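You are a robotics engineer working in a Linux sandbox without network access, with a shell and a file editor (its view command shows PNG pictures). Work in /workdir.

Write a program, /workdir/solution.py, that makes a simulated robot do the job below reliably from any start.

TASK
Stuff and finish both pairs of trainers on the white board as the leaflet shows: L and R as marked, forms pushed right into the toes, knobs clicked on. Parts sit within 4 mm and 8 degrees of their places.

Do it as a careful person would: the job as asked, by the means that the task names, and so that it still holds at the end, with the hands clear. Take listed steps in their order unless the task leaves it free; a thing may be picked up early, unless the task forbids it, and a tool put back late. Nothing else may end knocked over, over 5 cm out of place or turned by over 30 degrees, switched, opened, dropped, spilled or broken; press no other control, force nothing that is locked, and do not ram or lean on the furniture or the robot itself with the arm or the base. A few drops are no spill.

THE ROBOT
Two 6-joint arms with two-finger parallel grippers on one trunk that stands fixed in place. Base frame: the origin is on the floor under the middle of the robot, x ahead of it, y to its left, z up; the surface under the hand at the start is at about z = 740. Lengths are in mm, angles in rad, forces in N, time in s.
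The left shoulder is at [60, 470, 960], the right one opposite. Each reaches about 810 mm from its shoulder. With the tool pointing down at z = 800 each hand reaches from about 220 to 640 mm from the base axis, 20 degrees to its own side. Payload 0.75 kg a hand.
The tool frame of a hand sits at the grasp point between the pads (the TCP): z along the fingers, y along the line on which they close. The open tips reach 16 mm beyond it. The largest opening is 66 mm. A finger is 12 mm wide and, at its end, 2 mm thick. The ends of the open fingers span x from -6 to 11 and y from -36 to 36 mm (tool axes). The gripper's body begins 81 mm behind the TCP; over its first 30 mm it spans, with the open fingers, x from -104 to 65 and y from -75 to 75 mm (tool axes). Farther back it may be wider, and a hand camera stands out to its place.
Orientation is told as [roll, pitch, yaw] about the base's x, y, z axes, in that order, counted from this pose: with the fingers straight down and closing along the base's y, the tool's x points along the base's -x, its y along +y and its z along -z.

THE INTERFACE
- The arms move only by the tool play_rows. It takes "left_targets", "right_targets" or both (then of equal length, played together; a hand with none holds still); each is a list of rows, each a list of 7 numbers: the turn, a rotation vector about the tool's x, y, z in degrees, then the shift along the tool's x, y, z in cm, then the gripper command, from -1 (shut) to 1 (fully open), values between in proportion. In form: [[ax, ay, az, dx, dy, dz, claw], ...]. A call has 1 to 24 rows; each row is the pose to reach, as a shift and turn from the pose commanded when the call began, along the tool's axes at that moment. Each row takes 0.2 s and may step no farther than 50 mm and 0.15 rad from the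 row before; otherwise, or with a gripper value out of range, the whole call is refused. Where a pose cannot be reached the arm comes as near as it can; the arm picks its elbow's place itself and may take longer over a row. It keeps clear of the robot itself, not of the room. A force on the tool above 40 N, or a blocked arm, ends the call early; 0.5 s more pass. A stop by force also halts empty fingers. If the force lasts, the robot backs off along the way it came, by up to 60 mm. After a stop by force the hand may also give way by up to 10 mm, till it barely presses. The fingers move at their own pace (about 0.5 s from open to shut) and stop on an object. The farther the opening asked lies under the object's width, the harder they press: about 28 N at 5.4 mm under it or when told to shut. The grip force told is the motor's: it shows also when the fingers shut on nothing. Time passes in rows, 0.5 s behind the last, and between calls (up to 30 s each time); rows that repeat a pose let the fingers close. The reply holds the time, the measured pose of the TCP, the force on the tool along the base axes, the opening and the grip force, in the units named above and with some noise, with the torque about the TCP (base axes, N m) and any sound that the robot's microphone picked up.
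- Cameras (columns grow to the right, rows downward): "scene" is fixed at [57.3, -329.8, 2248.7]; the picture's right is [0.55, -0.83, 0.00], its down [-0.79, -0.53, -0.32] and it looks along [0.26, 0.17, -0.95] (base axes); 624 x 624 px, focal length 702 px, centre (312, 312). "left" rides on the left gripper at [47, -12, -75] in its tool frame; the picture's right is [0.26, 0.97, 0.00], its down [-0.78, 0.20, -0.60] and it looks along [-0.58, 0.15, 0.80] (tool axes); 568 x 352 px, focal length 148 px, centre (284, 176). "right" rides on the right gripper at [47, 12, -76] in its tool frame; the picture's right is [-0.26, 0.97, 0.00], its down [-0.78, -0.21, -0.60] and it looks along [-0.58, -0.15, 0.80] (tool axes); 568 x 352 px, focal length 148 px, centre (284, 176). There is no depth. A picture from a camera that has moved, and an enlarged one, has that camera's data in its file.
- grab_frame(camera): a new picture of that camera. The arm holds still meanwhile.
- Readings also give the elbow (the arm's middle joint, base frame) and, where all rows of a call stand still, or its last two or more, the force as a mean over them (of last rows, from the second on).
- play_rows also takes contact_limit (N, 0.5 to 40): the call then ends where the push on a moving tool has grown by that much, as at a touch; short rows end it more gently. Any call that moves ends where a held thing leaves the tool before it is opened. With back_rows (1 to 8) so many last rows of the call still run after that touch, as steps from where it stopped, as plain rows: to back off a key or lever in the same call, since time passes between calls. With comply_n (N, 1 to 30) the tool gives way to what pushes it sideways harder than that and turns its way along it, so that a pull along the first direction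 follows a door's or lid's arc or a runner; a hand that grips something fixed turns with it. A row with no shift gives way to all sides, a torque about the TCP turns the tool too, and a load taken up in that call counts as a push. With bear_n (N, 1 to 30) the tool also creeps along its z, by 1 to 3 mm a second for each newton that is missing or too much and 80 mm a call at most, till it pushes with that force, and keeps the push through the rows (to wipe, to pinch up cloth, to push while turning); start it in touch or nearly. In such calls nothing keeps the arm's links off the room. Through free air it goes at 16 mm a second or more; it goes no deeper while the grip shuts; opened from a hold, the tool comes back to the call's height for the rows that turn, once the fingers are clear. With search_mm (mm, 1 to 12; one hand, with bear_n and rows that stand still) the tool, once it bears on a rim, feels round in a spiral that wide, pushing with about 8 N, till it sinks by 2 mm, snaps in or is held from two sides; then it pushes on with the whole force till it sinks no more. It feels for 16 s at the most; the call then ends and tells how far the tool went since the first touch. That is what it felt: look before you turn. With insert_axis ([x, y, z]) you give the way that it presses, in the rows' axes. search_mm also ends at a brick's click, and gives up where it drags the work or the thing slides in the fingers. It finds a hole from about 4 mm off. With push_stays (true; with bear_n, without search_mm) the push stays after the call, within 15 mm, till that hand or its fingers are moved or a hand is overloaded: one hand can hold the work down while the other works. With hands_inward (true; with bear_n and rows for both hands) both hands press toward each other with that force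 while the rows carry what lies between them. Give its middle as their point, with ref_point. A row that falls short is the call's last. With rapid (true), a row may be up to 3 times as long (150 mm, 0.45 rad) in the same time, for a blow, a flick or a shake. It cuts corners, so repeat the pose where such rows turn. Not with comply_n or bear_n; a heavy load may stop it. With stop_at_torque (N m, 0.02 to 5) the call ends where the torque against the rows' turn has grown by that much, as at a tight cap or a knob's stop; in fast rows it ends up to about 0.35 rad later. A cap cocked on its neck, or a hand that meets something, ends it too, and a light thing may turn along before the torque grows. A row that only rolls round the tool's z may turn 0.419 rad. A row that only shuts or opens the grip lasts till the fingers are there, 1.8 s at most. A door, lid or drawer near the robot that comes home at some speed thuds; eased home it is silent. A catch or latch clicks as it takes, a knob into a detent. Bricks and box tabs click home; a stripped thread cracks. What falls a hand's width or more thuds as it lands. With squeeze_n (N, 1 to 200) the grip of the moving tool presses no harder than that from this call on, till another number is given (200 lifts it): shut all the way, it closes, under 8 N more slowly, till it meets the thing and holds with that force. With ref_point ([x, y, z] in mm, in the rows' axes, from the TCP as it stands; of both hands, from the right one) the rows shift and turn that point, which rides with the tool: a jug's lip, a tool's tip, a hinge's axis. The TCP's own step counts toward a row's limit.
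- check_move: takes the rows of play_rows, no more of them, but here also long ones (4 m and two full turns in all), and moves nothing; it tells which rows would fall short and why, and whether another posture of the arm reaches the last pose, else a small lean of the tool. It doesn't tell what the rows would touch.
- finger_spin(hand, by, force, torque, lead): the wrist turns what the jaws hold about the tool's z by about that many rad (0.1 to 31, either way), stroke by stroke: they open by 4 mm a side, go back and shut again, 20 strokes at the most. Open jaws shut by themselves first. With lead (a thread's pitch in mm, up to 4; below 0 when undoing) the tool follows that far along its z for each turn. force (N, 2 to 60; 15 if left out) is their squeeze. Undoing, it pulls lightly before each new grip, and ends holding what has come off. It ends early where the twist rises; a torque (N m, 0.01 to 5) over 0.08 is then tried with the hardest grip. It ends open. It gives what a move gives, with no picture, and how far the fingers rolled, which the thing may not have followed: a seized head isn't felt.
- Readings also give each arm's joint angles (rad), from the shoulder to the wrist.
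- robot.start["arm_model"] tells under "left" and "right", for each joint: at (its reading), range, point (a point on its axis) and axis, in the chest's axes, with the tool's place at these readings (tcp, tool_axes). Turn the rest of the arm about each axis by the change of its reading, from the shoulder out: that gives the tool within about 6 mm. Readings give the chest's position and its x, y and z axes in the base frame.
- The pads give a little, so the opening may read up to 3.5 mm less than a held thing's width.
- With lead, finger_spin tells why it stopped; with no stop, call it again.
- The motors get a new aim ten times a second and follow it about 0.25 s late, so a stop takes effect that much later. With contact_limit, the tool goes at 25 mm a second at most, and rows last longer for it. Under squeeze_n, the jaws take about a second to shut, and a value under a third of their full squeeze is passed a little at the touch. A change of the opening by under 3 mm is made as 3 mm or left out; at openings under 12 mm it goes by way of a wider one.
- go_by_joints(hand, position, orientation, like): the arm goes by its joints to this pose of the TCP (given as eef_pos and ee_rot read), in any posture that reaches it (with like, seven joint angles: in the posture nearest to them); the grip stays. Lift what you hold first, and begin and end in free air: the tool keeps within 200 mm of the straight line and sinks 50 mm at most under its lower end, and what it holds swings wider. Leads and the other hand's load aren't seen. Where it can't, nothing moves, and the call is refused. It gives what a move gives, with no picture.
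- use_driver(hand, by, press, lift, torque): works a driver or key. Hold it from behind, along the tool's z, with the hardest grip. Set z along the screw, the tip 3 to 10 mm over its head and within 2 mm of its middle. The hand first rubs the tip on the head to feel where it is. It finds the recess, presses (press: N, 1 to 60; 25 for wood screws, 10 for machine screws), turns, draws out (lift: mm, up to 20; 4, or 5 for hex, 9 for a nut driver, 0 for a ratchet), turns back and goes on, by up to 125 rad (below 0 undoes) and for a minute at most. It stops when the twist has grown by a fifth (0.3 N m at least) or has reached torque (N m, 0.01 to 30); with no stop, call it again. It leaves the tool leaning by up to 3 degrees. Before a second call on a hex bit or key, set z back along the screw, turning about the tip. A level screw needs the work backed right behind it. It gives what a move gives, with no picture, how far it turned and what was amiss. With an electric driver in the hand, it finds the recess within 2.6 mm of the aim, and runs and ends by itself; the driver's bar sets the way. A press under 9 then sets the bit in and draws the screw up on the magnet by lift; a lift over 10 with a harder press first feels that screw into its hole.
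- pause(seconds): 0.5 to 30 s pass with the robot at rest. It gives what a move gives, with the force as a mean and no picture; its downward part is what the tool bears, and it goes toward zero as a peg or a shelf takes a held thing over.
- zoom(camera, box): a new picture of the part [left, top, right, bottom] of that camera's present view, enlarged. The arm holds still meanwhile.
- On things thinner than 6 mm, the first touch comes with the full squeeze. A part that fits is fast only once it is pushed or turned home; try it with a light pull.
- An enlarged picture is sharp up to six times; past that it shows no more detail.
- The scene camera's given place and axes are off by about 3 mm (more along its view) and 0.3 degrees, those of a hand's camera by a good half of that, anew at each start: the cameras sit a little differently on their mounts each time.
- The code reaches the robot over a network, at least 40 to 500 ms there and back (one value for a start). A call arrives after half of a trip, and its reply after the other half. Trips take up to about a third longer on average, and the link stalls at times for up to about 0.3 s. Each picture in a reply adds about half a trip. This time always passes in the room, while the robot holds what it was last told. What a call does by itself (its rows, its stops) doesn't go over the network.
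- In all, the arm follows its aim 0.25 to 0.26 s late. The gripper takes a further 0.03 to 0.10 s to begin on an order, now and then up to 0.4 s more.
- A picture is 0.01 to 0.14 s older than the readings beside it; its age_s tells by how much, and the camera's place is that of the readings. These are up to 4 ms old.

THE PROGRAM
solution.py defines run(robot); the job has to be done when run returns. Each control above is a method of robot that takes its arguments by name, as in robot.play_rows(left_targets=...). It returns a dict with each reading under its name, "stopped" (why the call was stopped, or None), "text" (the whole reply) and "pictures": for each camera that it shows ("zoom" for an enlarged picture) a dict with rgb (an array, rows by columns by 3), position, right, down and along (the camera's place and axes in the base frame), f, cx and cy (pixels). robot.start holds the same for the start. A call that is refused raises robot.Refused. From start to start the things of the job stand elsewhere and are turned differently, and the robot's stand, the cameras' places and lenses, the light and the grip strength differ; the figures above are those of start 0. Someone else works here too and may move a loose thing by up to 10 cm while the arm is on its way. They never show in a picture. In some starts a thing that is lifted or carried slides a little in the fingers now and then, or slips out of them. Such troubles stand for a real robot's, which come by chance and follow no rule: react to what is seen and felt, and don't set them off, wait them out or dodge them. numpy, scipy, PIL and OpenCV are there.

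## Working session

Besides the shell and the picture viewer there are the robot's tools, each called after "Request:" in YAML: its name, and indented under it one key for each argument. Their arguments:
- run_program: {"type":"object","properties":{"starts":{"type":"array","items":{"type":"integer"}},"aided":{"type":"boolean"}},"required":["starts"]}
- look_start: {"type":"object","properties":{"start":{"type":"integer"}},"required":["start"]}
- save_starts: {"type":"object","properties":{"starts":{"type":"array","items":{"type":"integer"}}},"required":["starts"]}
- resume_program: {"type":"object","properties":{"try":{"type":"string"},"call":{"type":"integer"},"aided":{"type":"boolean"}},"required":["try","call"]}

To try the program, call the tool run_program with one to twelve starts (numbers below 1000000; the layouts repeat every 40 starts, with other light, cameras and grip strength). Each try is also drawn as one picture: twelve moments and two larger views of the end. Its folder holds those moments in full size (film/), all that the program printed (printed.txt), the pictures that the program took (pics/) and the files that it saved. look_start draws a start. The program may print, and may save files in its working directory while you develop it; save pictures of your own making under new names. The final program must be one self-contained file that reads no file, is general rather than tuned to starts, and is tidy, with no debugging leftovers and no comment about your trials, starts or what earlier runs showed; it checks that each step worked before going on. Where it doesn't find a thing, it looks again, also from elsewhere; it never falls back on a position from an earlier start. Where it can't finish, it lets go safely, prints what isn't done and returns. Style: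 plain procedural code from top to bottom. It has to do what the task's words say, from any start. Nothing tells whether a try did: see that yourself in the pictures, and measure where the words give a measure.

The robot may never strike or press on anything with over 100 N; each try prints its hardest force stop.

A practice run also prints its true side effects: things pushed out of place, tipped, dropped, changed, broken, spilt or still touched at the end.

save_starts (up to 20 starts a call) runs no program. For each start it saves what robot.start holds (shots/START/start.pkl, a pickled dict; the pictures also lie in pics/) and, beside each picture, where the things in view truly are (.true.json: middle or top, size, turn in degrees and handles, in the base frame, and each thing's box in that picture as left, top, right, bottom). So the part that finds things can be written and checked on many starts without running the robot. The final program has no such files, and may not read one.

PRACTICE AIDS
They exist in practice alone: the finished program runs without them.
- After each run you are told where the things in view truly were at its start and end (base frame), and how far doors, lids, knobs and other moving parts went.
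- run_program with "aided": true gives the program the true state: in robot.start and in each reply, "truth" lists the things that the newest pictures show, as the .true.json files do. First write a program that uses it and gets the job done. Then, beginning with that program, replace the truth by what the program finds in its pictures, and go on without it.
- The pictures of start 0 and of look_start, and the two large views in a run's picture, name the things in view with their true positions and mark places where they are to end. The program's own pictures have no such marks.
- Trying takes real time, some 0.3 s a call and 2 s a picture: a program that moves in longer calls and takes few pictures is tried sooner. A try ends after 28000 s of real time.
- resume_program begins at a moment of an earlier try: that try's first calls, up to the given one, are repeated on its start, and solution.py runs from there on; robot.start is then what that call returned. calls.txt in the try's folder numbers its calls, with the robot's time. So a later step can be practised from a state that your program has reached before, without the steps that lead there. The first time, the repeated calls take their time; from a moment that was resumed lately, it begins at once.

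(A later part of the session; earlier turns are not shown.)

```bash
cd /workdir; cat src/6_plan.py
```

```text
# ---------------------------------------------------------------- grips
# A grip is the hand's pose in the frame of the thing.

HOVER = 55.0
TABLE_EDGE = -232.0


def pinch(x, z, toward, lean):
    """Fingers closing level about an upright axis at x, with their lowest corner at height z."""
    s = np.sin(lean)
    return flat(x, 0, toward, z) @ shift(10 * s, 0, 5 * abs(s)) @ tool((0, 0, 0), 0.0, lean) @ inv(TIP)


def grip_set(poses, costs, widths, opening, parting=None, finishing=None):
    """Grips with their costs, the widths that the fingers may read, and their opening before and after.

    Only the first few (finishing) can bring the thing to its goal.
    """
    return SimpleNamespace(poses=poses, costs=costs, widths=widths, opening=opening, parting=parting or opening,
                           finishing=finishing or len(poses))


def grips_of(thing):
    if thing.kind == "form":
        lean, roll = grid((40, 47, 54), (0, 180)).T
        from_behind = tool((6.5, 0, 8), 0.0, lean * DEG, roll * DEG) @ inv(TIP)
        upright = pinch(4, 4, *grid((0, 180), (0, 20)).T * DEG)
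        costs = np.r_[(lean - 40) / 14 + roll / 180, np.full(len(upright), 0.2)]
        return grip_set(np.r_[from_behind, upright], costs, (49, 59), 66, finishing=len(from_behind))
    if thing.kind == "card":
        face, lean, skew = grid((0, 180), (25, *range(32, 61, 4)), (0, -6, 6, -12, 12, -17, 17, -21, 21)).T * DEG
        s = np.sin(skew)
        poses = pose(rz(face) @ ry(-lean) @ rx(skew) @ DOWN, (0, 0, 71.5)) @ shift(-2, -4 * s, 25 * abs(s) - 11)
        return grip_set(poses, (lean - 0.7) ** 2 + (6 / np.tan(lean) ** 2 + 8) * skew ** 2, (43, 55), 66, 58)
    toward, lean = grid(np.arange(0, 360, 15), (-35, -20, 0, 12, 24, 30, 35, 40, 46, 54)).T * DEG
    costs = 2 * (lean - 0.2) ** 2
    if thing.kind == "ring":
        return grip_set(pinch(0, 8, toward, lean), costs, (22.5, 28.5), 35, 30)
    if thing.kind == "knob":
        return grip_set(pinch(0, 1.5, toward, lean), costs, (22.5, 28.5), 35)
    if thing.knob:
        return grip_set(pinch(POST[0], KNOB_ON + 0.5, toward, lean), costs, (22.5, 28.5), 35)
    return grip_set(pinch(POST[0], 68, toward, lean), costs, (16, 22.5), 33)


def stand_grips():
    """Grips on the card's stand, the fingers reaching down on both sides of the card."""
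    toward, lean = grid((90, 270), (-20, -10, 0, 12, 24, 35)).T * DEG
    return grip_set(pinch(0, 2, toward, lean), 2 * lean ** 2, (10, 18), 34)


# ---------------------------------------------------------------- places
# A place is the path of a thing's poses from free air to where it is let go, and what using it costs.

def place(path, cost=0.0):
    return SimpleNamespace(path=np.array(path), cost=cost)


def from_over(T, cost=0.0, height=HOVER):
    return place([shift(z=height) @ T, T], cost)


def bay_pose(bay):
    return S.board @ flat(3.3, BAY_Y[bay], 0.0, BAY_FLOOR)


def form_places(shoe):
    """Nose down into the collar, then forward under the tongue; rolled if the arm needs that to reach."""
    x, z, pitch = np.array([(-68, 125, 45), (-68, 92, 45), (-58, 78, 45), (-45, 72, 40), (-35, 71, 35), (-15, 73, 35)]).T
    return [place(shoe.pose @ shift(x, -14 * roll, z + 12 * abs(roll)) @ pose(rx(roll) @ ry(pitch * DEG)), 8 * abs(roll))
            for roll in np.array([0, -7, 7]) * DEG]


def knob_places(shoe):
    return [from_over(shoe.pose @ flat(POST[0], 0, yaw, KNOB_ON), height=30) for yaw in np.arange(24) * np.pi / 12]


def ring_places(colour):
    """Down the peg, or only part of the way where the hand has no room."""
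    return [from_over(S.board @ flat(*PEGS[colour], yaw, z), (z - 18) / 10, 54 - z)
            for z, yaw in grid((18, 26, 31), np.arange(24) * np.pi / 12)]


def card_places():
    """Into the slot; where the arm falls short of that, tipped and leaning back with one corner in first."""
    tips = np.array([4, 7, 10, 12, 14, 16])
    places = []
    for face, tip, back in grid((0, 180), np.r_[0, tips, -tips], range(0, 22, 3)):
        T = card_in_mouth(tip, back) @ pose(rz(face * DEG))
        rise = TABLE + SLOT_TOP + 16 - apply(T, SOLID["card"])[:, 2].min()
        places.append(from_over(T, (abs(tip) / 7.5) ** 3 + (back / 11) ** 3 + 0.05 * (abs(tip) + back), rise))
    return places


def stand_poses(card, T):
    """Free poses on the table for the card in its stand, too near to pose T to be out of place."""
    turn, x, y = grid((0, -23, 23), (0, -14, 14), (-36, 36)).T
    poses = flat(T[0, 3] + x, T[1, 3] + y, heading(T) + turn * DEG, TABLE + CARD_IN_STAND)
    footprint = apply_each(poses, STAND[::5])
    free = room_without(card)[cells_of(footprint)][..., 3].max(1) < TABLE + 1
    return poses[free & (apply(inv(S.board), footprint)[..., 0].min(1) > TABLE_EDGE)]


def resting_places(thing, room, goal):
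    """Free places where a thing can be set down to be taken anew, none of them its goal."""
    if thing.kind == "card":
        return []
    turns = np.arange(0, 360, 30) if thing.kind in ("shoe", "form") else [0]
    spots = [(*spot, 0) for spot in grid((-203, -185, -167, -130, -90, -45, 10, 65, 120), np.arange(-550, 551, 50), turns)]
    if thing.kind == "shoe":
        spots += list(grid([3.3], BAY_Y, (0, 180), [BAY_FLOOR]))
        spots += list(grid((-35, 0, 35), BAY_Y, (60, 90, 120, -60, -90, -120), [BOARD_TOP]))
    x, y, yaw, z = np.array(spots).T
    on_board = flat(x, y, yaw * DEG, z)
    poses, points = S.board @ on_board, SOLID[thing.kind][::11]
    footprint = apply_each(on_board, points)
    free = room[cells_of(apply_each(poses, points))][..., 4].max(1) < TABLE + 1 + BOARD_TOP * (z > 0)
    free &= (footprint[..., 0].min(1) > TABLE_EDGE) & (abs(footprint[..., 1]).max(1) < 590)
    free &= (apart(poses, goal) > 20) | (abs(wrap(heading(poses) - heading(goal))) > 0.5)
    return [from_over(T, apart(T, thing.pose) / 600 + 0.5 * (T[2, 3] > TABLE + 12)) for T in poses[free]]


# ---------------------------------------------------------------- planning

REGRIP = 3.0


def strain(hand, paths):
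    """What it costs an arm to follow paths (along the first axis): more near its limits, endless beyond them."""
    q = joints_for(hand, paths)
    slack = np.minimum(q - LOW - [0, 0, 0.06, 0, 0.08, 0], HIGH - q - [0.04, 0.008, 0.04, 0.04, 0.04, 0.04]).min(0)
    cost = np.sum([1, 3, 3, 1, 2, 1] * np.clip(1 - slack / [0.1, 0.16, 0.4, 0.2, 0.25, 0.2], 0, 1) ** 2, -1)
    return np.where((slack > 0).all(-1) & (np.ptp(q, axis=0) < 1.2).all(-1), cost, np.inf)


def crowding(gap):
    return np.where(gap < -0.1, np.inf, np.clip(10 - gap, 0, 10) ** 2 / 20 + 8 * (gap < 2.4))


def path_costs(hand, room, paths, opening):
    costs = strain(hand, paths)
    k = np.flatnonzero(np.isfinite(costs))
    costs[k] += crowding(hand_clearance(room, hand, paths[:, k], opening).min(0))
    return costs


def cheapest_legs(costs, ends):
    """The cheapest way from place 0 to a place with a finite end cost, as its cost and up to four (from, to, hold)."""
    to_go, steps = ends, []
    for _ in range(4):
        onward = costs + to_go[:, None]
        through = costs + onward.min(0) + REGRIP
        hold, better = through.argmin(1), through.min(1) < to_go
        steps.append((better, hold, onward.argmin(0)[hold]))
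        to_go = np.minimum(to_go, through.min(1))
    legs, here = [], 0
    for better, hold, to in steps[::-1]:
        if better[here]:
            legs.append((here, to[here], hold[here]))
            here = to[here]
    return to_go[0], legs


def plan(thing, goals, host=None, grips=None):
    """The first leg of the best way to get a thing to one of its goals, or None.

    A hold is a hand with a grip. The host is the thing that it goes into, which the fingers may come close to.
    """
    grips, room = grips or grips_of(thing), room_without(thing)
    inner_room = room if host is None else room_without(thing, host)
    hands = np.repeat(list(SIDE), len(grips.costs))
    held, cargo = np.tile(grips.poses, (2, 1, 1)), SOLID[thing.kind][::7]
    places, costs, checked = [], [], set()

    def add(more):
        for spot in more:
            paths = spot.path[:, None] @ grips.poses
            places.append(spot)
            costs.append(np.concatenate([strain(hand, paths) + (grips.costs + spot.cost) / 2 for hand in SIDE]))

    def check(i):
        checked.add(i)
        around, opening = (inner_room, grips.parting) if 0 < i <= len(goals) else (room, grips.opening)
        for hand in SIDE:
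            k = np.flatnonzero(np.isfinite(costs[i]) & (hands == hand))
            gaps = hand_clearance(around, hand, places[i].path[1:, None] @ held[k], opening)
            costs[i][k] += crowding(gaps.min(0))

    def way(a, b, k):
        ends = [joints_for(hands[k], places[i].path[0] @ held[k]) for i in (a, b)]
        return route(hands[k], *ends, room, grips.widths[1], apply(inv(held[k]), cargo), thing.kind == "shoe")

    def best():
        for _ in range(300):
            ends = np.array([spot.cost / 2 if 0 < i <= len(goals) else np.inf for i, spot in enumerate(places)])
            cost, legs = cheapest_legs(np.array(costs), ends)
            fresh = {i for leg in legs for i in leg[:2]} - checked
            for i in fresh:
                check(i)
            if not fresh:
                blocked = [leg for leg in legs if way(*leg) is None]
                if not blocked:
                    return cost, legs
                costs[blocked[0][1]][blocked[0][2]] = np.inf
        return np.inf, []

    add([from_over(thing.pose), *goals])
    for cost in costs[1:]:
        cost.reshape(2, -1)[:, grips.finishing:] = np.inf
    cost, legs = best()
    if cost > 2 * REGRIP:
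        add(resting_places(thing, room, goals[0].path[-1]))
        cost, legs = best()
    if not legs:
        return None
    _, to, k = legs[0]
    return SimpleNamespace(thing=thing, cost=cost, hand=str(hands[k]), grip=held[k], grips=grips, path=places[to].path,
                           origin=thing.pose, last=len(legs) == 1)


def card_cost(card, T):
    """What it would cost the arms to bring the card from pose T into the slot."""
    now, card.pose = card.pose, T
    leg = plan(card, card_places())
    card.pose = now
    return np.inf if leg is None else leg.cost


def plan_nudge(card):
    """The cost, the hand and its poses that best push the card upright where it leans back in the slot."""
    x, y, _ = apply(inv(S.board) @ card.pose, [0, 0, 66])
    short, toward, lean = grid(range(3, 14, 2), (25, 30, 35, 40), (48, 52, 56)).T
    room, found = room_without(card), []
    for hand, side in SIDE.items():
        fingers = tool((0, y - 18 * side, 88), side * toward * DEG, lean * DEG) @ inv(TIP)
        paths = S.board @ np.array([shift(x - 14, 0, 45) @ fingers, shift(x - 14, 0, 8) @ fingers, shift(SLOT - short) @ fingers])
        costs = path_costs(hand, room, paths, 0) + short
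        found.append((costs.min(), hand, paths[:, costs.argmin()]))
    return min(found, key=lambda f: f[0])


# Paths of the shut fingertips in a shoe: x, y toward the little toe, z and forward lean in degrees.
# A stroke presses on the form and drags it. The push goes in behind it and lifts the tongue as it follows.
# Both bear toward the little toe, whose wall guides the form to the middle.
STROKES = [((-55, 0, 125, lean), (-59, 0, 58, lean), (-59, 0, 41, lean), (-30, 1, 45, lean), (-35, 0, 64, lean + 5),
            (-56, 0, 40, lean), (-49, 0, 37, lean + 3), (-42, 1, 36, 15), (-34, 2, 36, 18), (-27, 3, 36, 20)) for lean in (10, 1)]
TONGUE_ARC = np.array([(-21.5, 24, 22), (-18, 28, 26), (-14, 33, 30), (-10.5, 38, 34), (-7.5, 42, 37), (-3, 43, 38)])
FIRST_PUSH, FULL_PUSH = (-18, -11.5, 2), (-18, -7.5, 2)
FORM_HOME, FORM_AHEAD, FORM_GAIN = 45.4, 57.3, 1.3


def push_steps(meet, depth, drift):
    """The push that meets the form at x = meet, goes on to x = depth and bears aside by drift on the way."""
    x = np.interp(range(5), (0, 2, 4), (-21.5, meet, depth))
    z, lean = (np.interp(x, TONGUE_ARC[:, 0], column) for column in TONGUE_ARC.T[1:])
    arc = np.c_[x, drift * np.array([-0.3, -0.3, -0.3, 0.2, 0.7]), z, lean]
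    eased = arc[-1] + (-3.5, -0.4 * drift, 2, 0)
    return [(-44, 0, 90, 20), (-44, 0, 60, 20), (-44, 0, 41, 20), (-27, 1, 39, 20), (-32, 0, 39, 20), (-32, 0, 25, 18),
            *arc, eased, arc[-1] + (-0.5, 0, 0.5, 1), eased, (-35, 0, 48, 22)]


def finger_path(side, steps, aside, yaw):
    """The hand's poses in a shoe for a path of the fingertips, leaning aside and turned about the collar."""
    x, y, z, lean = np.array(steps, float).T
    turned = shift(x - 12, y * OUTWARD[side], 56) @ pose(rz(yaw) @ rx(aside)) @ shift(12, 0, (z - 56) / np.cos(aside))
    return turned @ tool((0, 0, 0), 0.0, lean * DEG, np.pi) @ inv(TIP)


def plan_fingers(shoe, choices):
    """The cost, the hand and its poses in the shoe that best follow one of the paths."""
    ways = grid(range(len(choices)), np.arange(-24, 25, 6) * DEG, np.arange(-21, 22, 7) * DEG)
    paths = np.stack([finger_path(shoe.side, choices[int(i)], aside, yaw) for i, aside, yaw in ways], 1)
    room, found = room_without(shoe), []
    for hand in SIDE:
        costs = path_costs(hand, room, shoe.pose @ paths, 0) + ways[:, 0] + 20 * ways[:, 1] ** 2 + 15 * ways[:, 2] ** 2
        found.append((costs.min(), hand, paths[:, costs.argmin()]))
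    return min(found, key=lambda f: f[0])


def stuffing_cost(shoe, T):
    """What it would cost the arms to stuff a shoe that stood at pose T; endless if the fingers must lean far aside.

    The bays are served from the left, so the forms on that side have to be used up first.
    """
    forms = [form for form in known("form") if form.pose[1, 3] > S.board[1, 3]] or known("form")
    now, shoe.pose = shoe.pose, T
    fingers = plan_fingers(shoe, STROKES)[0] + plan_fingers(shoe, [push_steps(*FULL_PUSH)])[0]
    legs = [plan(form, form_places(shoe), shoe) for form in forms if fingers < 4]
    shoe.pose = now
    return 4 * fingers + min([leg.cost for leg in legs if leg is not None], default=np.inf)


def work_places(shoe):
    """Free places beside the board, the toe against its edge, for a shoe that cannot be stuffed in its bay."""
    x, side = grid((-60, -20, 20, 60), (-1, 1)).T
    poses, body = S.board @ flat(x, 313 * side, -side * np.pi / 2, 0), SOLID["shoe"][::11]
    free = room_without(shoe)[cells_of(apply_each(poses, body[body[:, 0] < 95]))][..., 4].max(1) < TABLE + 1
    return [from_over(T, stuffing_cost(shoe, T)) for T in poses[free]]
```

```bash
cd /workdir; cat src/4_things.py
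```

```text
# ---------------------------------------------------------------- the things
# Each kind has a solid (points on its surface) and a model that gives its edges for a view.

POST = np.array([41.4, 0, 77.6])
DISC = pose(ry(0.23), (79.6, 0, 53.9))
LABEL = np.array([-14.2, 0, 71.5])
LACES = (((16, 24, 63.2), (15.9, 14.4, 66.8), (13.8, 1.8, 68.9), (9.3, -14.7, 69.1), (6, -27, 63.9)),
         ((5.9, 27, 63.9), (4.1, 15.7, 68.6), (-0.3, -3.7, 70), (-2.6, -15.3, 69.4), (-4.1, -27, 64.3)),
         ((36.5, 11, 65.2), (30.8, 24.6, 62.4), (25.4, 29.2, 61.2), (14.7, 31.6, 61.4), (4.9, 31.6, 64.2)))
KNOB_ON = 69.2
OUTWARD = {"L": 1, "R": -1}
CARD_IN_STAND = 5.0


def block(low, high, step=2.0):
    return grid(*[np.linspace(a, b, int((b - a) / step) + 2) for a, b in zip(low, high)])


def drum(radius, height, centre=(0, 0, 0), hole=0.0):
    r, a, z = grid(np.linspace(hole, radius, 8), np.arange(48) * np.pi / 24, (0, height)).T
    return np.c_[r * np.cos(a), r * np.sin(a), z] + centre


def shoe_solid():
    stations = [-105, -100, -90, -75, -55, -30, -10, 20, 45, 77, 97, 107, 111]
    x, u = grid(np.arange(-105, 111.1, 2), np.linspace(-1, 1, 41)).T
    y = u * np.interp(x, stations, [2, 15, 27, 35, 37.5, 35, 33.5, 38, 40, 35, 24, 14, 2])
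    z = np.interp(x, stations, [40, 70, 81, 77, 65, 64, 72, 68, 63, 54, 46, 38, 30]) * (1 - 0.4 * u ** 12)
    collar = (x < -18) & (np.minimum((x + 45) / 44, 0) ** 2 + (y / 30) ** 2 < 1)
    return np.vstack([np.c_[x, y, np.where(collar, 19, z)], np.c_[x, y, 0 * z],
                      block((-111, -7, 90), (-96, 7, 94)), drum(10.3, 15.6, POST - [0, 0, 15.6])])


def form_solid():
    stations = [-51, -40, -25, -10, 5, 20, 32, 42, 48, 51]
    x, a = grid(np.r_[np.arange(-51, 44, 2.5), 44:51.1], np.linspace(0, np.pi, 41)).T
    w = np.interp(x, stations, [17.6, 20.9, 25.2, 27.4, 27.5, 25.9, 22.8, 17.4, 10, 1.5])
    h = np.interp(x, stations, [31, 33, 31.5, 28.8, 24.7, 20, 15, 10, 7, 6.5])
    return np.vstack([np.c_[x, (w - 1) * np.sign(np.cos(a)) * abs(np.cos(a)) ** 0.5, 6.3 + (h - 6.3) * np.sin(a) ** 3],
                      np.c_[x, w * np.cos(a), 0 * x], np.c_[x, w * np.sign(np.cos(a)), 0 * x + 5]])


SOLID = {"shoe": shoe_solid(), "form": form_solid(), "knob": np.vstack([drum(13.3, 9.8), drum(12, 11.4)]),
         "ring": drum(13.2, 14, hole=7), "card": block((-1.5, -25, 0), (1.5, 25, 75))}
STAND = np.vstack([block((-18, -32, 0), (18, 32, 4)), block((-7, -30, 4), (7, 30, 19))]) - [0, 0, CARD_IN_STAND]


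def outline(view, T, points, sign=1, channel=LIGHT):
    """The edges where a convex solid ends in a view."""
    uv = pixels(view, apply(T, points))[0].astype(np.float32)
    ring = cv2.convexHull(uv, returnPoints=False)[::-sign, 0]
    ring = np.r_[ring, ring[0]]
    along = np.r_[0, np.cumsum(norm(np.diff(uv[ring], axis=0)))]
    return chain(resample(points[ring], along, np.linspace(0, along[-1], 65)), 1e3, channel)


def unhidden(view, T, edges, solid):
    """The edges that a convex part of the same thing does not cover."""
    hull = cv2.convexHull(pixels(view, apply(T, solid))[0].astype(np.float32))
    return edges[[cv2.pointPolygonTest(hull, tuple(uv), False) < 0 for uv in pixels(view, apply(T, edges[:, :3]))[0]]]


def lace_edges():
    """Both sides of the light laces and of the cord around the tongue."""
    middle = np.vstack([chain(np.array(lace) * [1, side, 1], 9) for lace in LACES for side in (1, -1)])
    across = np.c_[0.6 * np.cross([0, 0, 1], middle[:, 3:6]), np.zeros((len(middle), 4))]
    return np.vstack([middle + across, (middle - across) * [1, 1, 1, -1, -1, -1, 1]])


SHOE_MARKS = np.vstack([lace_edges(), polygon(rectangle(*LABEL[:2], 3.25, 6), LABEL[2], 2, -1, BLUE)])


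def shoe_edges(shoe, view, T):
    aside = {"L": -1.6, "R": 1.6}.get(shoe.side, 0)
    marks = np.vstack([moved(shift(y=aside) @ DISC, circle(np.zeros(3), 10.1, 32, -1)), SHOE_MARKS])
    if shoe.knob:
        knob = SOLID["knob"] + [POST[0], 0, KNOB_ON]
        return np.vstack([unhidden(view, T, marks, 1.15 * knob - 0.15 * POST), outline(view, T, knob, -1)[::2]])
    return np.vstack([unhidden(view, T, marks, drum(12, 16, POST - [0, 0, 16])),
                      circle(POST, 5.86, 24, -1, RED), circle(POST, 2.3, 8, 1, RED)])


def form_edges():
    """The arch of a form's back and its skirts, as they show against a lit insole and against a shaded one."""
    half = np.array([(17.2, 0), (16.3, 3), (13.6, 13), (11.3, 21), (9.1, 26), (6.5, 28.4)])
    arch = chain(np.c_[np.full(12, -49.7), np.r_[half, half[::-1] * [-1, 1]]], 2.0)
    side = np.array([(-49.7, 17.7, 0), (-40, 20.9, 0), (-32, 23.2, 0)])
    skirts = np.vstack([chain(side * [1, -1, 1], 1.3), chain(side[::-1], 1.3)])
    return np.vstack([arch, skirts]), np.vstack([arch[arch[:, 2] < 24] * [1, 1, 1, -1, -1, -1, 1], skirts])


def form_in(view, shoe):
    """The form's pose in the toe of a shoe, seen from behind; None if it does not show."""
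    view.channels[LIGHT] = 60 * np.log(cv2.GaussianBlur(view.rgb[..., 1:].sum(2), (0, 0), 1.2) + 10)
    poses, found = shoe.pose @ shift(*grid(np.arange(20, 54), np.arange(-8, 9), [19]).T), []
    for edges in form_edges():
        T = poses[rate(view, edges, poses, 2).argmax()]
        fit = align([view], lambda *_: edges, T, [1e-4, 1e-4, 0.08, 3, 3, 0.01], (9, 7, 5, 4, 4), apply(T, [-50, 0, 0]))
        found.append((rate(view, edges, fit.pose[None], 2)[0] * fits(fit), inv(shoe.pose) @ fit.pose))
    contrast, T = max(found, key=lambda f: f[0])
    return T if contrast > 0 else None


def edges_of(thing, view, T):
    if thing.kind == "shoe":
        return shoe_edges(thing, view, T)
    if thing.kind == "knob":
        top = circle([0, 0, 11.3], 12.0, 48, -1)
        near = top[:, :2] @ apply(inv(T), view.place[:3, 3])[:2] > 0
        return top if fineness(view, T[:3, 3]) < 3 else np.vstack([outline(view, T, SOLID["knob"], -1), top[near]])
    if thing.kind == "card":
        edges = outline(view, T, grid((-1.5, 1.5), (-25, 25), (0, 75)), -1, WARM)
        return edges[apply(T, edges[:, :3])[:, 2] > ground(T[:3, 3]) + 22]
    if thing.colour == "orange":
        edges = outline(view, T, SOLID["ring"], -1, WARM)
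        return np.vstack([edges[edges[:, 2] > 13], circle([0, 0, 14], 4.8, 16, 1, WARM)])
    return outline(view, T, SOLID[thing.kind])


def new_thing(kind, T, colour=None, knob=False):
    return SimpleNamespace(kind=kind, pose=T, colour=colour, side=None, knob=knob, placed=False)


def known(kind, colour=None, side=None):
    return [t for t in S.things if t.kind == kind and colour in (None, t.colour) and side in (None, t.side)]


def lacking(kind, colour=None):
    """Whether there is one more such thing than is known."""
    fitted = {"form": len(S.stuffed), "knob": len(S.knobbed)}.get(kind, 0)
    return len(known(kind, colour)) + fitted < (1 if colour else {"ring": 2, "card": 1}.get(kind, 4))


def add_thing(view, thing):
    S.things.append(thing)
    hide(view, solid_of(thing))


def forget(thing):
    S.things = [other for other in S.things if other is not thing]


def name_of(thing):
    return " ".join(word for word in (thing.colour, thing.side, thing.kind) if word)


def slot_pose():
    return S.board @ shift(SLOT, 0, BOARD_TOP)


def card_in_mouth(tip, back):
    """The card in the mouth of the slot, tipped about a lower corner and leaning back by so many degrees."""
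    side, depth = np.copysign(1, tip), min(12 - 0.4 * abs(tip), 2 + 60 / max(back, 1))
    corner = S.board @ shift(SLOT + depth * np.tan(back * DEG) / 2, 0.1 * tip - 25 * side, SLOT_TOP - depth)
    return corner @ pose(rx(tip * DEG) @ ry(-back * DEG)) @ shift(y=25 * side)


def in_stand(thing):
    return thing.kind == "card" and norm((thing.pose - slot_pose())[:2, 3]) > 25


def solid_of(thing):
    """The thing's surface in the base frame, with a shoe's knob or the card's stand."""
    parts = [SOLID[thing.kind]] + [SOLID["knob"] + [POST[0], 0, KNOB_ON]] * thing.knob + [STAND] * int(in_stand(thing))
    return apply(thing.pose, np.vstack(parts))


# ---------------------------------------------------------------- finding things

def fineness(view, p):
    """Pixels to a mm at a point."""
    return view.f / max(pixels(view, p)[1], 20)


def search(view, thing, radius, turn):
    """The thing's best rough pose within a radius and a turn of the pose that it is taken to have."""
    step = max(radius / 6, 1.0)
    steps = np.arange(-radius, radius + 0.1, step)
    slides = shift(*grid(steps, steps).T)
    pivot = apply(thing.pose, POST * (thing.kind == "shoe"))
    blur, found = int(np.clip(0.7 * step * fineness(view, pivot), 1.5, 8)), []
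    for yaw in np.linspace(-turn, turn, 2 * int(turn / (0.05 if thing.kind == "shoe" else 0.1)) + 1):
        T = nudge(np.r_[0, 0, yaw, 0, 0, 0], pivot) @ thing.pose
        rating = rate(view, edges_of(thing, view, T), slides @ T, blur)
        found.append((rating.max(), slides[rating.argmax()] @ T))
    return max(found, key=lambda f: f[0])[1]


def refine(views, thing, T, tilt=0.001, rise=0.1, slide=5.0):
    """Fit the thing's edges from a rough pose."""
    pivot = apply(T, POST * (thing.kind == "shoe"))
    first = np.clip(3.5 * fineness(views[0], pivot), 4, 16)
    turn = 1e-4 if thing.kind in ("knob", "ring") else 0.1
    return align(views, lambda view, T: edges_of(thing, view, T), T, [tilt, tilt, turn, slide, slide, rise],
                 np.round(np.geomspace(first, max(2, first / 3.5), 5)), pivot)


def fits(fit):
    return fit.share > 0.55 and fit.met >= 22


def match_shoe(view, shoe, T, tilt, rise):
    """The shoe's best fit from a rough pose. One that fits badly may ride on a rim."""
    found = [refine([view], shoe, T, tilt, rise)]
    while 0.3 < found[-1].share and found[0].share < 0.7 and len(found) < 7:
        found.append(refine([view], shoe, found[-1].pose, 0.15, 8))
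    return max(found, key=lambda fit: fit.met)


def match_card(view, card, radius, turn):
    """The card's best fit. It can lean in its stand and in the slot, and hang in the mouth of the slot."""
    if in_stand(card):
        upright = flat(*card.pose[:2, 3], heading(card.pose), ground(card.pose[:3, 3]) + CARD_IN_STAND)
        down, starts = search(view, new_thing("card", upright), radius, turn), []
    else:
        down, starts = slot_pose(), [card.pose, *[card_in_mouth(*way) for way in grid((-12, -4, 4, 12), (10, 20, 30))]]
    starts += [down @ pose(ry(lean * DEG)) for lean in (0, -4.5, 4.5)]
    return max((refine([view], card, T, 0.05, 2) for T in starts), key=lambda fit: fit.met)


def locate(view, thing, radius):
    """Correct a thing's pose from a view. A shoe's marks tell whether it is tilted or rides on a rim."""
    shoe, turn = thing.kind == "shoe", 0.02 * radius * (thing.kind not in ("knob", "ring"))
    if thing.kind == "card":
        fit = match_card(view, thing, radius, turn)
    else:
        rough = search(view, thing, radius, turn)
        fit = match_shoe(view, thing, rough, 0.05, 4) if shoe else refine([view], thing, rough, 0.004, 0.3)
    if fits(fit) and (thing.kind == "card" or shoe and not sits_level(fit.pose)):
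        thing.pose = fit.pose
    elif fits(fit):
        level = flat(*fit.pose[:2, 3], heading(fit.pose), ground(fit.pose[:3, 3]) if shoe else thing.pose[2, 3])
        thing.pose = refine([view], thing, level, 1e-4, 0.01).pose
    return fits(fit)


def sits_level(T):
    return T[2, 2] > np.cos(1.5 * DEG) and abs(T[2, 3] - ground(T[:3, 3])) < 2.2


def colours_at(view, points):
    uv, depth = pixels(view, points)
    u, v = np.clip(uv, 0, view.size - 1).round().astype(int).T
    return view.rgb[v, u][in_view(view, uv, depth)]


def shades(rgb, table):
    """How much each pixel has of the colours that tell the things apart, from 0 to 1."""
    r, g, b = np.moveaxis(rgb / table + 0.03, -1, 0)
    warm, reddish = (r - b) / (r + b), (r - g) / (r + g)
    levels = dict(black=-1.25 * np.log(np.maximum(r, b)) * (g < 1.5 * r), orange=np.minimum(warm - 0.2, reddish - 0.14) / 0.08 * (r > 0.5),
                  yellow=np.minimum(warm - 0.2, 0.17 - reddish) / 0.08 * (r > 0.4), red=(reddish - 0.1) / 0.25,
                  blue=((b - g) / (b + g) - 0.08) / 0.15, white=0.4 + 0.6 * np.log(np.minimum(g, b)))
    return {name: np.clip(level, 0, 1) for name, level in levels.items()}


def table_colour(view):
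    points = apply(S.board, grid(np.arange(-225, 120, 10), np.arange(-560, 561, 10), [0]))
    rgb = colours_at(view, points[(abs(points - S.board[:3, 3])[:, :2] > [135, 210]).any(1)])
    grey = rgb[np.ptp(rgb, axis=1) < 0.3 * rgb.max(1)]
    return np.percentile(grey, 70, axis=0) if len(grey) else np.full(3, 128.0)


def round_mean(level, inner, outer):
    r = norm(grid(np.arange(-outer, outer + 1), np.arange(-outer, outer + 1))).reshape(2 * outer + 1, -1)
    ring = ((r >= inner) & (r <= outer)).astype(np.float32)
    return cv2.filter2D(level.astype(np.float32), -1, ring / ring.sum())


def seeds(view, table, height, colour, inside, outside, least):
    """Places on the table where a ring of a colour at some height stands out from the ring around it, best first."""
    rgb, valid, points = from_above(view, S.board @ shift(30, 0, height), (270, 620), 1.0)
    level = shades(rgb, table)[colour] * valid
    score = round_mean(level, *inside) - round_mean(level, *outside)
    peaks = (score > least) & (score == cv2.dilate(score, np.ones((25, 25)))) & valid
    kept = []
    for p in points[peaks][np.argsort(-score[peaks])]:
        if len(kept) < 12 and all(norm(p - other) > 18 for other in kept):
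            kept.append(p)
    return kept


def ground(p):
    """The height on which a small thing would lie at a place."""
    x, y, _ = apply(inv(S.board), p)
    in_bay = np.hypot(max(abs(x) - 68, 0), min(abs(y - np.array(BAY_Y)))) < 42
    return TABLE + (0 if abs(x) > 128 or abs(y) > 202 else BAY_FLOOR if in_bay else BOARD_TOP)


def on_ground(view, seed, height):
    """Slide a seed along its ray to that height over the ground, and give the ground there."""
    eye = view.place[:3, 3]
    z = ground(eye + (seed - eye) * (eye[2] - TABLE - BAY_FLOOR - height) / (eye[2] - seed[2]))
    return *(eye + (seed - eye) * (eye[2] - z - height) / (eye[2] - seed[2]))[:2], z


def share_of(view, table, colour, points):
    rgb = colours_at(view, points)
    return shades(rgb, table)[colour].mean() if len(rgb) else 0.0


def read_side(view, T):
    """The letter on a shoe's disc, or None if it is not clear."""
    scores = {}
    for side, aside in (("L", -1.6), ("R", 1.6)):
        rgb, _, _ = from_above(view, T @ shift(y=aside) @ DISC, (8, 8), 0.25)
        drawing = np.ones((53, 53), np.float32)
        for i, xy in enumerate(GLYPH[side]):
            cv2.fillPoly(drawing, [np.round(26 - 1.32 * xy[:, ::-1]).astype(np.int32)], i)
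        drawing = cv2.GaussianBlur(drawing, (0, 0), 2)[:, 4:-4]
        scores[side] = cv2.matchTemplate(np.ascontiguousarray(rgb[..., 1]), drawing, cv2.TM_CCOEFF_NORMED).max()
    return max(scores, key=scores.get) if abs(scores["L"] - scores["R"]) > 0.15 else None


def find_shoes(view, table, knob):
    """Add the shoes that show in a view, by the red top of the post or by the knob on it."""
    spot = ("white", (0, 10), (15, 18), 0.25) if knob else ("red", (3, 5), (7, 9), 0.3)
    for seed in seeds(view, table, POST[2], *spot):
        x, y, z = on_ground(view, seed, POST[2])
        poses = flat(x, y, np.arange(90) * np.pi / 45, z) @ shift(-POST[0])
        marks = [share_of(view, table, "white", apply(T @ DISC, drum(9, 0)[-96::4]))
                 + share_of(view, table, "blue", apply(T, LABEL + block((-2, -4, 0), (2, 4, 0)))) for T in poses]
        shoe = new_thing("shoe", poses[np.argmax(marks)], knob=knob)
        fit = match_shoe(view, shoe, search(view, shoe, *((12, 0.25) if knob else (3, 0.1))), 0.01, 1)
        if fit.share > 0.6 and fit.met > 35:
            vamp = apply(fit.pose, grid((58, 64, 70), (-18, -14, 14, 18), [54]))
            shoe.colour = "orange" if share_of(view, table, "orange", vamp) > 0.6 else "black"
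            shoe.side = read_side(view, fit.pose)
            shoe.pose = refine([view], shoe, fit.pose, 0.01, 1).pose
            if shoe.side and not known("shoe", shoe.colour, shoe.side):
                add_thing(view, shoe)


# kind, colour, height of the spot, rings inside and outside, least contrast, search radius and turn
SPOTS = (("card", "yellow", 50, (0, 8), (40, 42), 0.1, 30, np.pi / 2),
         ("form", "black", 15, (0, 22), (58, 60), 0.3, 24, np.pi),
         ("ring", "orange", 8, (6, 11), (22, 24), 0.4, 8, 0),
         ("ring", "black", 8, (6, 11), (22, 24), 0.2, 8, 0),
         ("knob", "white", 11.5, (0, 10), (14, 16), 0.06, 4, 0))


def looks_right(view, table, thing, fit, colour):
    """Whether a fitted thing shows its edges and its colour."""
    points = SOLID[thing.kind] * [0.8, 0.8, 1]
    top = apply(fit.pose, points[points[:, 2] > 0.7 * points[:, 2].max() - 15 * (thing.kind == "form")])
    share = share_of(view, table, colour, top)
    return fits(fit) and share > (0.3 if colour in ("white", "black") else 0.5)


def find_loose(view):
    """Add the things that are lacking and show in a view."""
    table = table_colour(view)
    for thing in S.things:
        hide(view, solid_of(thing))
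    for knob in (False, True):
        if lacking("shoe") and (S.knobbed or not knob):
            find_shoes(view, table, knob)
    for points in fixtures():
        hide(view, points)
    for kind, colour, height, inside, outside, least, radius, turn in SPOTS:
        own_colour = colour if kind == "ring" else None
        for seed in seeds(view, table, height, colour, inside, outside, least) if lacking(kind, own_colour) else []:
            if not lacking(kind, own_colour) or not in_view(view, *pixels(view, seed)):
                continue
            x, y, z = on_ground(view, seed, height)
            thing = new_thing(kind, flat(x, y, 0, z + CARD_IN_STAND * (kind == "card")), own_colour)
            fit = refine([view], thing, search(view, thing, radius, turn))
            if kind == "form":
                thing.pose = fit.pose @ pose(rz(np.pi))
                fit = max(fit, refine([view], thing, search(view, thing, 12, 0.2)), key=lambda f: f.met)
            if kind == "card" and not fits(fit):
                thing.pose = fit.pose
                fit = match_card(view, thing, 8, 0.2)
            if looks_right(view, table, thing, fit, colour):
                thing.pose = fit.pose
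                add_thing(view, thing)


def fixtures():
    """The leaflet, the slot and the bays' colour patches, which are not to be taken for loose things."""
    return [apply(S.board, points) for points in (
        np.vstack([grid([135], (-320, 320), [0]), grid((260, 360), (-320, 320), (0, 290))]),
        grid((110, 128), (-32, 32), (16, 32)), *[grid((-60, -8), (y - 16, y + 16), [FLOOR]) for y in BAY_Y])]
```

```bash
cd /workdir; cat src/1_math.py src/2_arm.py
```

```text
"""Stuff and finish two pairs of trainers on the white board, in the leaflet's order.

Lengths are in mm and angles in rad. Poses are 4x4 matrices in the base frame.
The frame of a thing has its origin on its underside, x toward its toe and z up.
"""
from types import SimpleNamespace

import cv2
import numpy as np
from scipy.optimize import least_squares, linear_sum_assignment
from scipy.spatial.transform import Rotation

TABLE = 740.0
SIDE = {"left": -1, "right": 1}
DOWN = np.diag([-1.0, 1.0, -1.0])
DEG = np.pi / 180
S = SimpleNamespace()


class Trouble(Exception):
    """A step did not work out."""


# ---------------------------------------------------------------- poses
# Most of these also take stacks of angles or poses.

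def plane_turn(a, i, j):
    R = np.zeros(np.shape(a) + (3, 3)) + np.eye(3)
    R[..., i, i] = R[..., j, j] = np.cos(a)
    R[..., j, i], R[..., i, j] = np.sin(a), -np.sin(a)
    return R


def rx(a):
    return plane_turn(a, 1, 2)


def ry(a):
    return plane_turn(a, 2, 0)


def rz(a):
    return plane_turn(a, 0, 1)


def pose(R=np.eye(3), p=(0, 0, 0)):
    T = np.zeros(np.broadcast_shapes(R.shape[:-2], np.shape(p)[:-1]) + (4, 4))
    T[..., :3, :3], T[..., :3, 3], T[..., 3, 3] = R, p, 1
    return T


def shift(x=0.0, y=0.0, z=0.0):
    return pose(p=np.stack(np.broadcast_arrays(x, y, z), -1))


def flat(x, y, yaw=0.0, z=TABLE):
    return shift(x, y, z) @ pose(rz(yaw))


def inv(T):
    return np.linalg.inv(T)


def apply(T, points):
    return np.asarray(points, float) @ T[:3, :3].T + T[:3, 3]


def apply_each(poses, points):
    return points @ poses[..., :3, :3].swapaxes(-1, -2) + poses[..., None, :3, 3]


def rotvec(T):
    return Rotation.from_matrix(T[..., :3, :3]).as_rotvec()


def nudge(d, centre=np.zeros(3)):
    """The motion that turns by d[:3] about centre and then shifts by d[3:]."""
    R = Rotation.from_rotvec(d[:3]).as_matrix()
    return pose(R, centre + d[3:] - R @ centre)


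def between(A, B, t):
    R = A[:3, :3] @ Rotation.from_rotvec(t * rotvec(inv(A) @ B)).as_matrix()
    return pose(R, A[:3, 3] + t * (B[:3, 3] - A[:3, 3]))


def norm(v):
    return np.linalg.norm(v, axis=-1)


def apart(A, B):
    return norm(A[..., :3, 3] - B[..., :3, 3])


def grid(*axes):
    return np.stack(np.meshgrid(*axes, indexing="ij"), -1).reshape(-1, len(axes))


def resample(rows, along, marks):
    return np.column_stack([np.interp(marks, along, column) for column in rows.T])


def wrap(a):
    return (a + np.pi) % (2 * np.pi) - np.pi


def heading(T):
    return np.arctan2(T[..., 1, 0], T[..., 0, 0])


def tool(p, toward=0.0, lean=0.0, roll=0.0):
    """The hand at p, its fingers leaning from straight down toward an azimuth."""
    return pose(rz(toward) @ ry(-lean) @ rz(roll) @ DOWN, p)


# ---------------------------------------------------------------- arm model

UPPER, FOREARM, HAND = np.array([60.0, 0, 300]), 300.0, 199.8
TIP = shift(2, 0, 16)
LOW = np.array([-3.0, -1.75, 0.32, -2.9, 0.12, -2.97])
HIGH = np.array([3.0, 1.228, 3.0, 2.9, 2.12, 2.97])


def shoulder(hand):
    return np.array([60.0, -470.0 * SIDE[hand], 960.0])


def bearing(hand, p):
    return np.arctan2(*(np.asarray(p) - shoulder(hand))[1::-1])


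def elbow(hand, q):
    return shoulder(hand) + rz(SIDE[hand] * q[0]) @ ry(q[1]) @ UPPER


def forward(hand, q):
    s, q = SIDE[hand], np.moveaxis(q, -1, 0)
    A = rz(s * q[0]) @ ry(q[1])
    B = A @ ry(q[2])
    R = B @ rz(s * q[3]) @ ry(q[4]) @ rz(s * q[5])
    return pose(R, shoulder(hand) + A @ UPPER + FOREARM * B[..., 2] + HAND * R[..., 2])


def wrist(hand, T):
    """Where the wrist is for a tool pose, from the shoulder."""
    return T[..., :3, 3] - HAND * T[..., :3, 2] - shoulder(hand)


def inverse(hand, T):
    """The elbow-up joint angles for a tool pose; the arm is straight where the pose is too far."""
    s, upper, crook = SIDE[hand], norm(UPPER), np.arctan2(UPPER[0], UPPER[2])
    x, y, z = np.moveaxis(wrist(hand, T), -1, 0)
    c = np.clip((x * x + y * y + z * z - upper ** 2 - FOREARM ** 2) / (2 * upper * FOREARM), -1, 1)
    azimuth, bend = np.arctan2(y, x), np.arccos(c)
    rise = np.arctan2(np.hypot(x, y), z) - np.arctan2(FOREARM * np.sin(bend), upper + FOREARM * c)
    M = ry(-rise - bend) @ rz(-azimuth) @ T[..., :3, :3]
    return np.stack([s * azimuth, rise - crook, bend + crook, s * np.arctan2(M[..., 1, 2], M[..., 0, 2]),
                     np.arccos(np.clip(M[..., 2, 2], -1, 1)), s * np.arctan2(M[..., 2, 1], -M[..., 2, 0])], -1)


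def allowed(q, excess=0.0):
    return ((q > LOW - excess) & (q < HIGH + excess)).all(-1)


# ---------------------------------------------------------------- true hand poses
# Each arm's errors are 18 numbers: joint offsets, the base's pose and the camera's seat.

ERROR_SIZE = np.r_[np.array([1.0, 0.6, 0.6, 2.5, 2.5, 2.5]) * DEG,
                   np.full(3, 0.25 * DEG), np.full(3, 6.0), np.full(3, 0.15 * DEG), np.full(3, 2.0)]


def true_tool(hand, q, errors=None):
    e = S.arm[hand].errors if errors is None else errors
    return nudge(e[6:12], shoulder(hand)) @ forward(hand, q + e[:6])


def true_seat(hand, errors=None):
    e = S.arm[hand].errors if errors is None else errors
    return nudge(e[12:], S.arm[hand].seat[:3, 3]) @ S.arm[hand].seat


def joints_for(hand, T):
    """The joint readings at which the hand truly has pose T."""
    e = S.arm[hand].errors
    return inverse(hand, inv(nudge(e[6:12], shoulder(hand))) @ T) - e[:6]


def take_readings(reply):
    for hand, arm in S.arm.items():
        R = Rotation.from_euler("xyz", reply[hand + "_ee_rot"]).as_matrix() @ DOWN
        arm.read = pose(R, reply[hand + "_eef_pos"])
        rounded, exact = np.delete(reply[hand + "_joint angles"], 2), inverse(hand, arm.read)
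        arm.q = exact if abs(exact - rounded).max() < 0.01 else rounded
        arm.width = reply[hand + "_gripper_width"]
    S.snapped |= "snap" in reply["text"] or "click" in reply["text"]


def where(hand):
    return true_tool(hand, S.arm[hand].q)


def fit_errors(hand):
    """Fit the arm's errors to every sighting of the board."""
    arm = S.arm[hand]

    def misfit(x):
        e = x * ERROR_SIZE
        seat = true_seat(hand, e)
        out = [x]
        for q, seen, weight in arm.sightings:
            C = true_tool(hand, q, e) @ seat
            out.append(weight @ np.r_[rotvec(C @ inv(seen)), C[:3, 3] - seen[:3, 3]])
        return np.concatenate(out)

    arm.errors = least_squares(misfit, arm.errors / ERROR_SIZE, loss="soft_l1", f_scale=2, max_nfev=12).x * ERROR_SIZE


# ---------------------------------------------------------------- moving
# A joint stops short of its command by its friction and the arm's weight, so every row leads it by that much.

LEVER = np.array([650, 650, 450, 150, 200, 20])
SIX = np.arange(6)


def leads(hand, q):
    """How far each joint's command has to be ahead of it, for a falling and for a rising angle."""
    upper, fore = (ry(q[1]) @ UPPER)[0] / 300, np.sin(q[1] + q[2])
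    out = (rz(-SIDE[hand] * q[0]) @ forward(hand, q)[:3, 2])[0]
    load = S.arm[hand].load * np.array([upper + fore + 0.7 * out, fore + 0.7 * out])
    return np.array([[-2.6, -9.6 - 28 * upper - 16.3 * fore - 4.8 * out - 2.5 * load[0],
                      -4.3 - 11.2 * fore - 3 * out - 2.5 * load[1], -2.9, -3.9, -1.9],
                     [2.8, 0.5 - 7.5 * upper - 0.5 * load[0], -1.7 + 2.3 * fore + 3 * out - 0.5 * load[1],
                      2.2, 4.7, 3.3]]) / 1000


def lose_commands():
    """After a stop, both arms are commanded to where they stand, which is known only roughly."""
    for arm in S.arm.values():
        arm.aim, arm.command, arm.lost = arm.q, arm.read, True


def play(hand, commands, **options):
    """Play commanded joint angles as rows."""
    arm = S.arm[hand]
    poses, last = [], arm.command
    for q in commands:
        T = forward(hand, q)
        n = int(max(apart(T, last) / 49, norm(rotvec(inv(last) @ T)) / 0.147)) + 1
        poses += [between(last, T, (i + 1) / n) for i in range(n)]
        last = T
    for i in range(0, len(poses), 24):
        steps = [inv(arm.command) @ T for T in poses[i:i + 24]]
        rows = [np.r_[rotvec(D) / DEG, D[:3, 3] / 10, arm.claw].tolist() for D in steps]
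        reply = S.robot.play_rows(**{hand + "_targets": rows}, **options)
        take_readings(reply)
        if reply["stopped"] or "out of reach" in reply["text"]:
            lose_commands()
            raise Trouble("the %s arm was stopped: %s" % (hand, reply["stopped"] or "out of reach"))
        arm.command = poses[i:i + 24][-1]
    arm.aim = commands[-1]


def follow(hand, path, **options):
    """Move through joint angles, leading each joint by its friction."""
    arm = S.arm[hand]
    lead, turned, commands = np.clip(arm.aim - arm.q, *leads(hand, arm.q)), arm.q.copy(), []
    for q in path:
        going = abs(q - turned) * LEVER > 0.35
        lead = np.where(going, leads(hand, q)[(q > turned).astype(int), SIX], lead)
        turned = np.where(going, q, turned)
        commands.append(turned + lead)
    play(hand, commands + commands[-1:], **options)


def glide(hand, *poses, step=12.0):
    """Move the hand along straight lines through the poses."""
    line = [where(hand)]
    for B in poses:
        A = line[-1]
        n = int(max(apart(A, B) / step, norm(rotvec(inv(A) @ B)) / min(0.11, step / 150))) + 1
        line += [between(A, B, (i + 1) / n) for i in range(n)]
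    path = joints_for(hand, np.array(line))
    if not allowed(path[1:], 0.02).all() or abs(np.diff(path, axis=0)).max() > 0.6:
        raise Trouble("a pose is out of the %s arm's reach" % hand)
    follow(hand, np.clip(path[1:], LOW, HIGH))


def press(hand, *poses, step):
    """Glide where the hand is meant to meet something. The caller checks how far it got."""
    try:
        glide(hand, *poses, step=step)
    except Trouble as trouble:
        print("While pressing,", trouble)


def settle(hand, T, within=1.5, tries=4):
    """Work off what is left between the hand and pose T, in free air."""
    trim = np.zeros(3)
    for i in range(tries):
        miss = T[:3, 3] - where(hand)[:3, 3]
        if norm(miss) < within:
            break
        trim += 0.5 * np.clip(miss, -4, 4) * (i > 0)
        glide(hand, shift(*trim) @ T)


def set_claw(hand, width, **options):
    """Open or shut the fingers to a width, the arm keeping still."""
    arm = S.arm[hand]
    arm.claw = float(np.clip(width / 33 - 1, -1, 1))
    play(hand, [arm.aim] * 3, **options)


def jump(hand, q):
    """Go by the joints in free air, which also makes the commanded pose known again."""
    arm = S.arm[hand]
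    aim = q + leads(hand, q)[(q > arm.q).astype(int), SIX]
    T = forward(hand, aim)
    reply = S.robot.go_by_joints(hand=hand, position=T[:3, 3].tolist(), like=np.insert(aim, 2, 0).tolist(),
                                 orientation=Rotation.from_matrix(T[:3, :3] @ DOWN).as_euler("xyz").tolist())
    take_readings(reply)
    arm.aim, arm.command, arm.lost = aim, T, False
    if reply["stopped"]:
        lose_commands()


def start_arms(robot):
    S.robot, S.snapped = robot, False
    S.arm = {hand: SimpleNamespace(errors=np.zeros(18), load=0.0, claw=1.0, sightings=[], leg=None)
             for hand in SIDE}
    take_readings(robot.start)
    for hand, arm in S.arm.items():
        arm.seat = inv(arm.read) @ camera_pose(robot.start["pictures"][hand])
    lose_commands()
```

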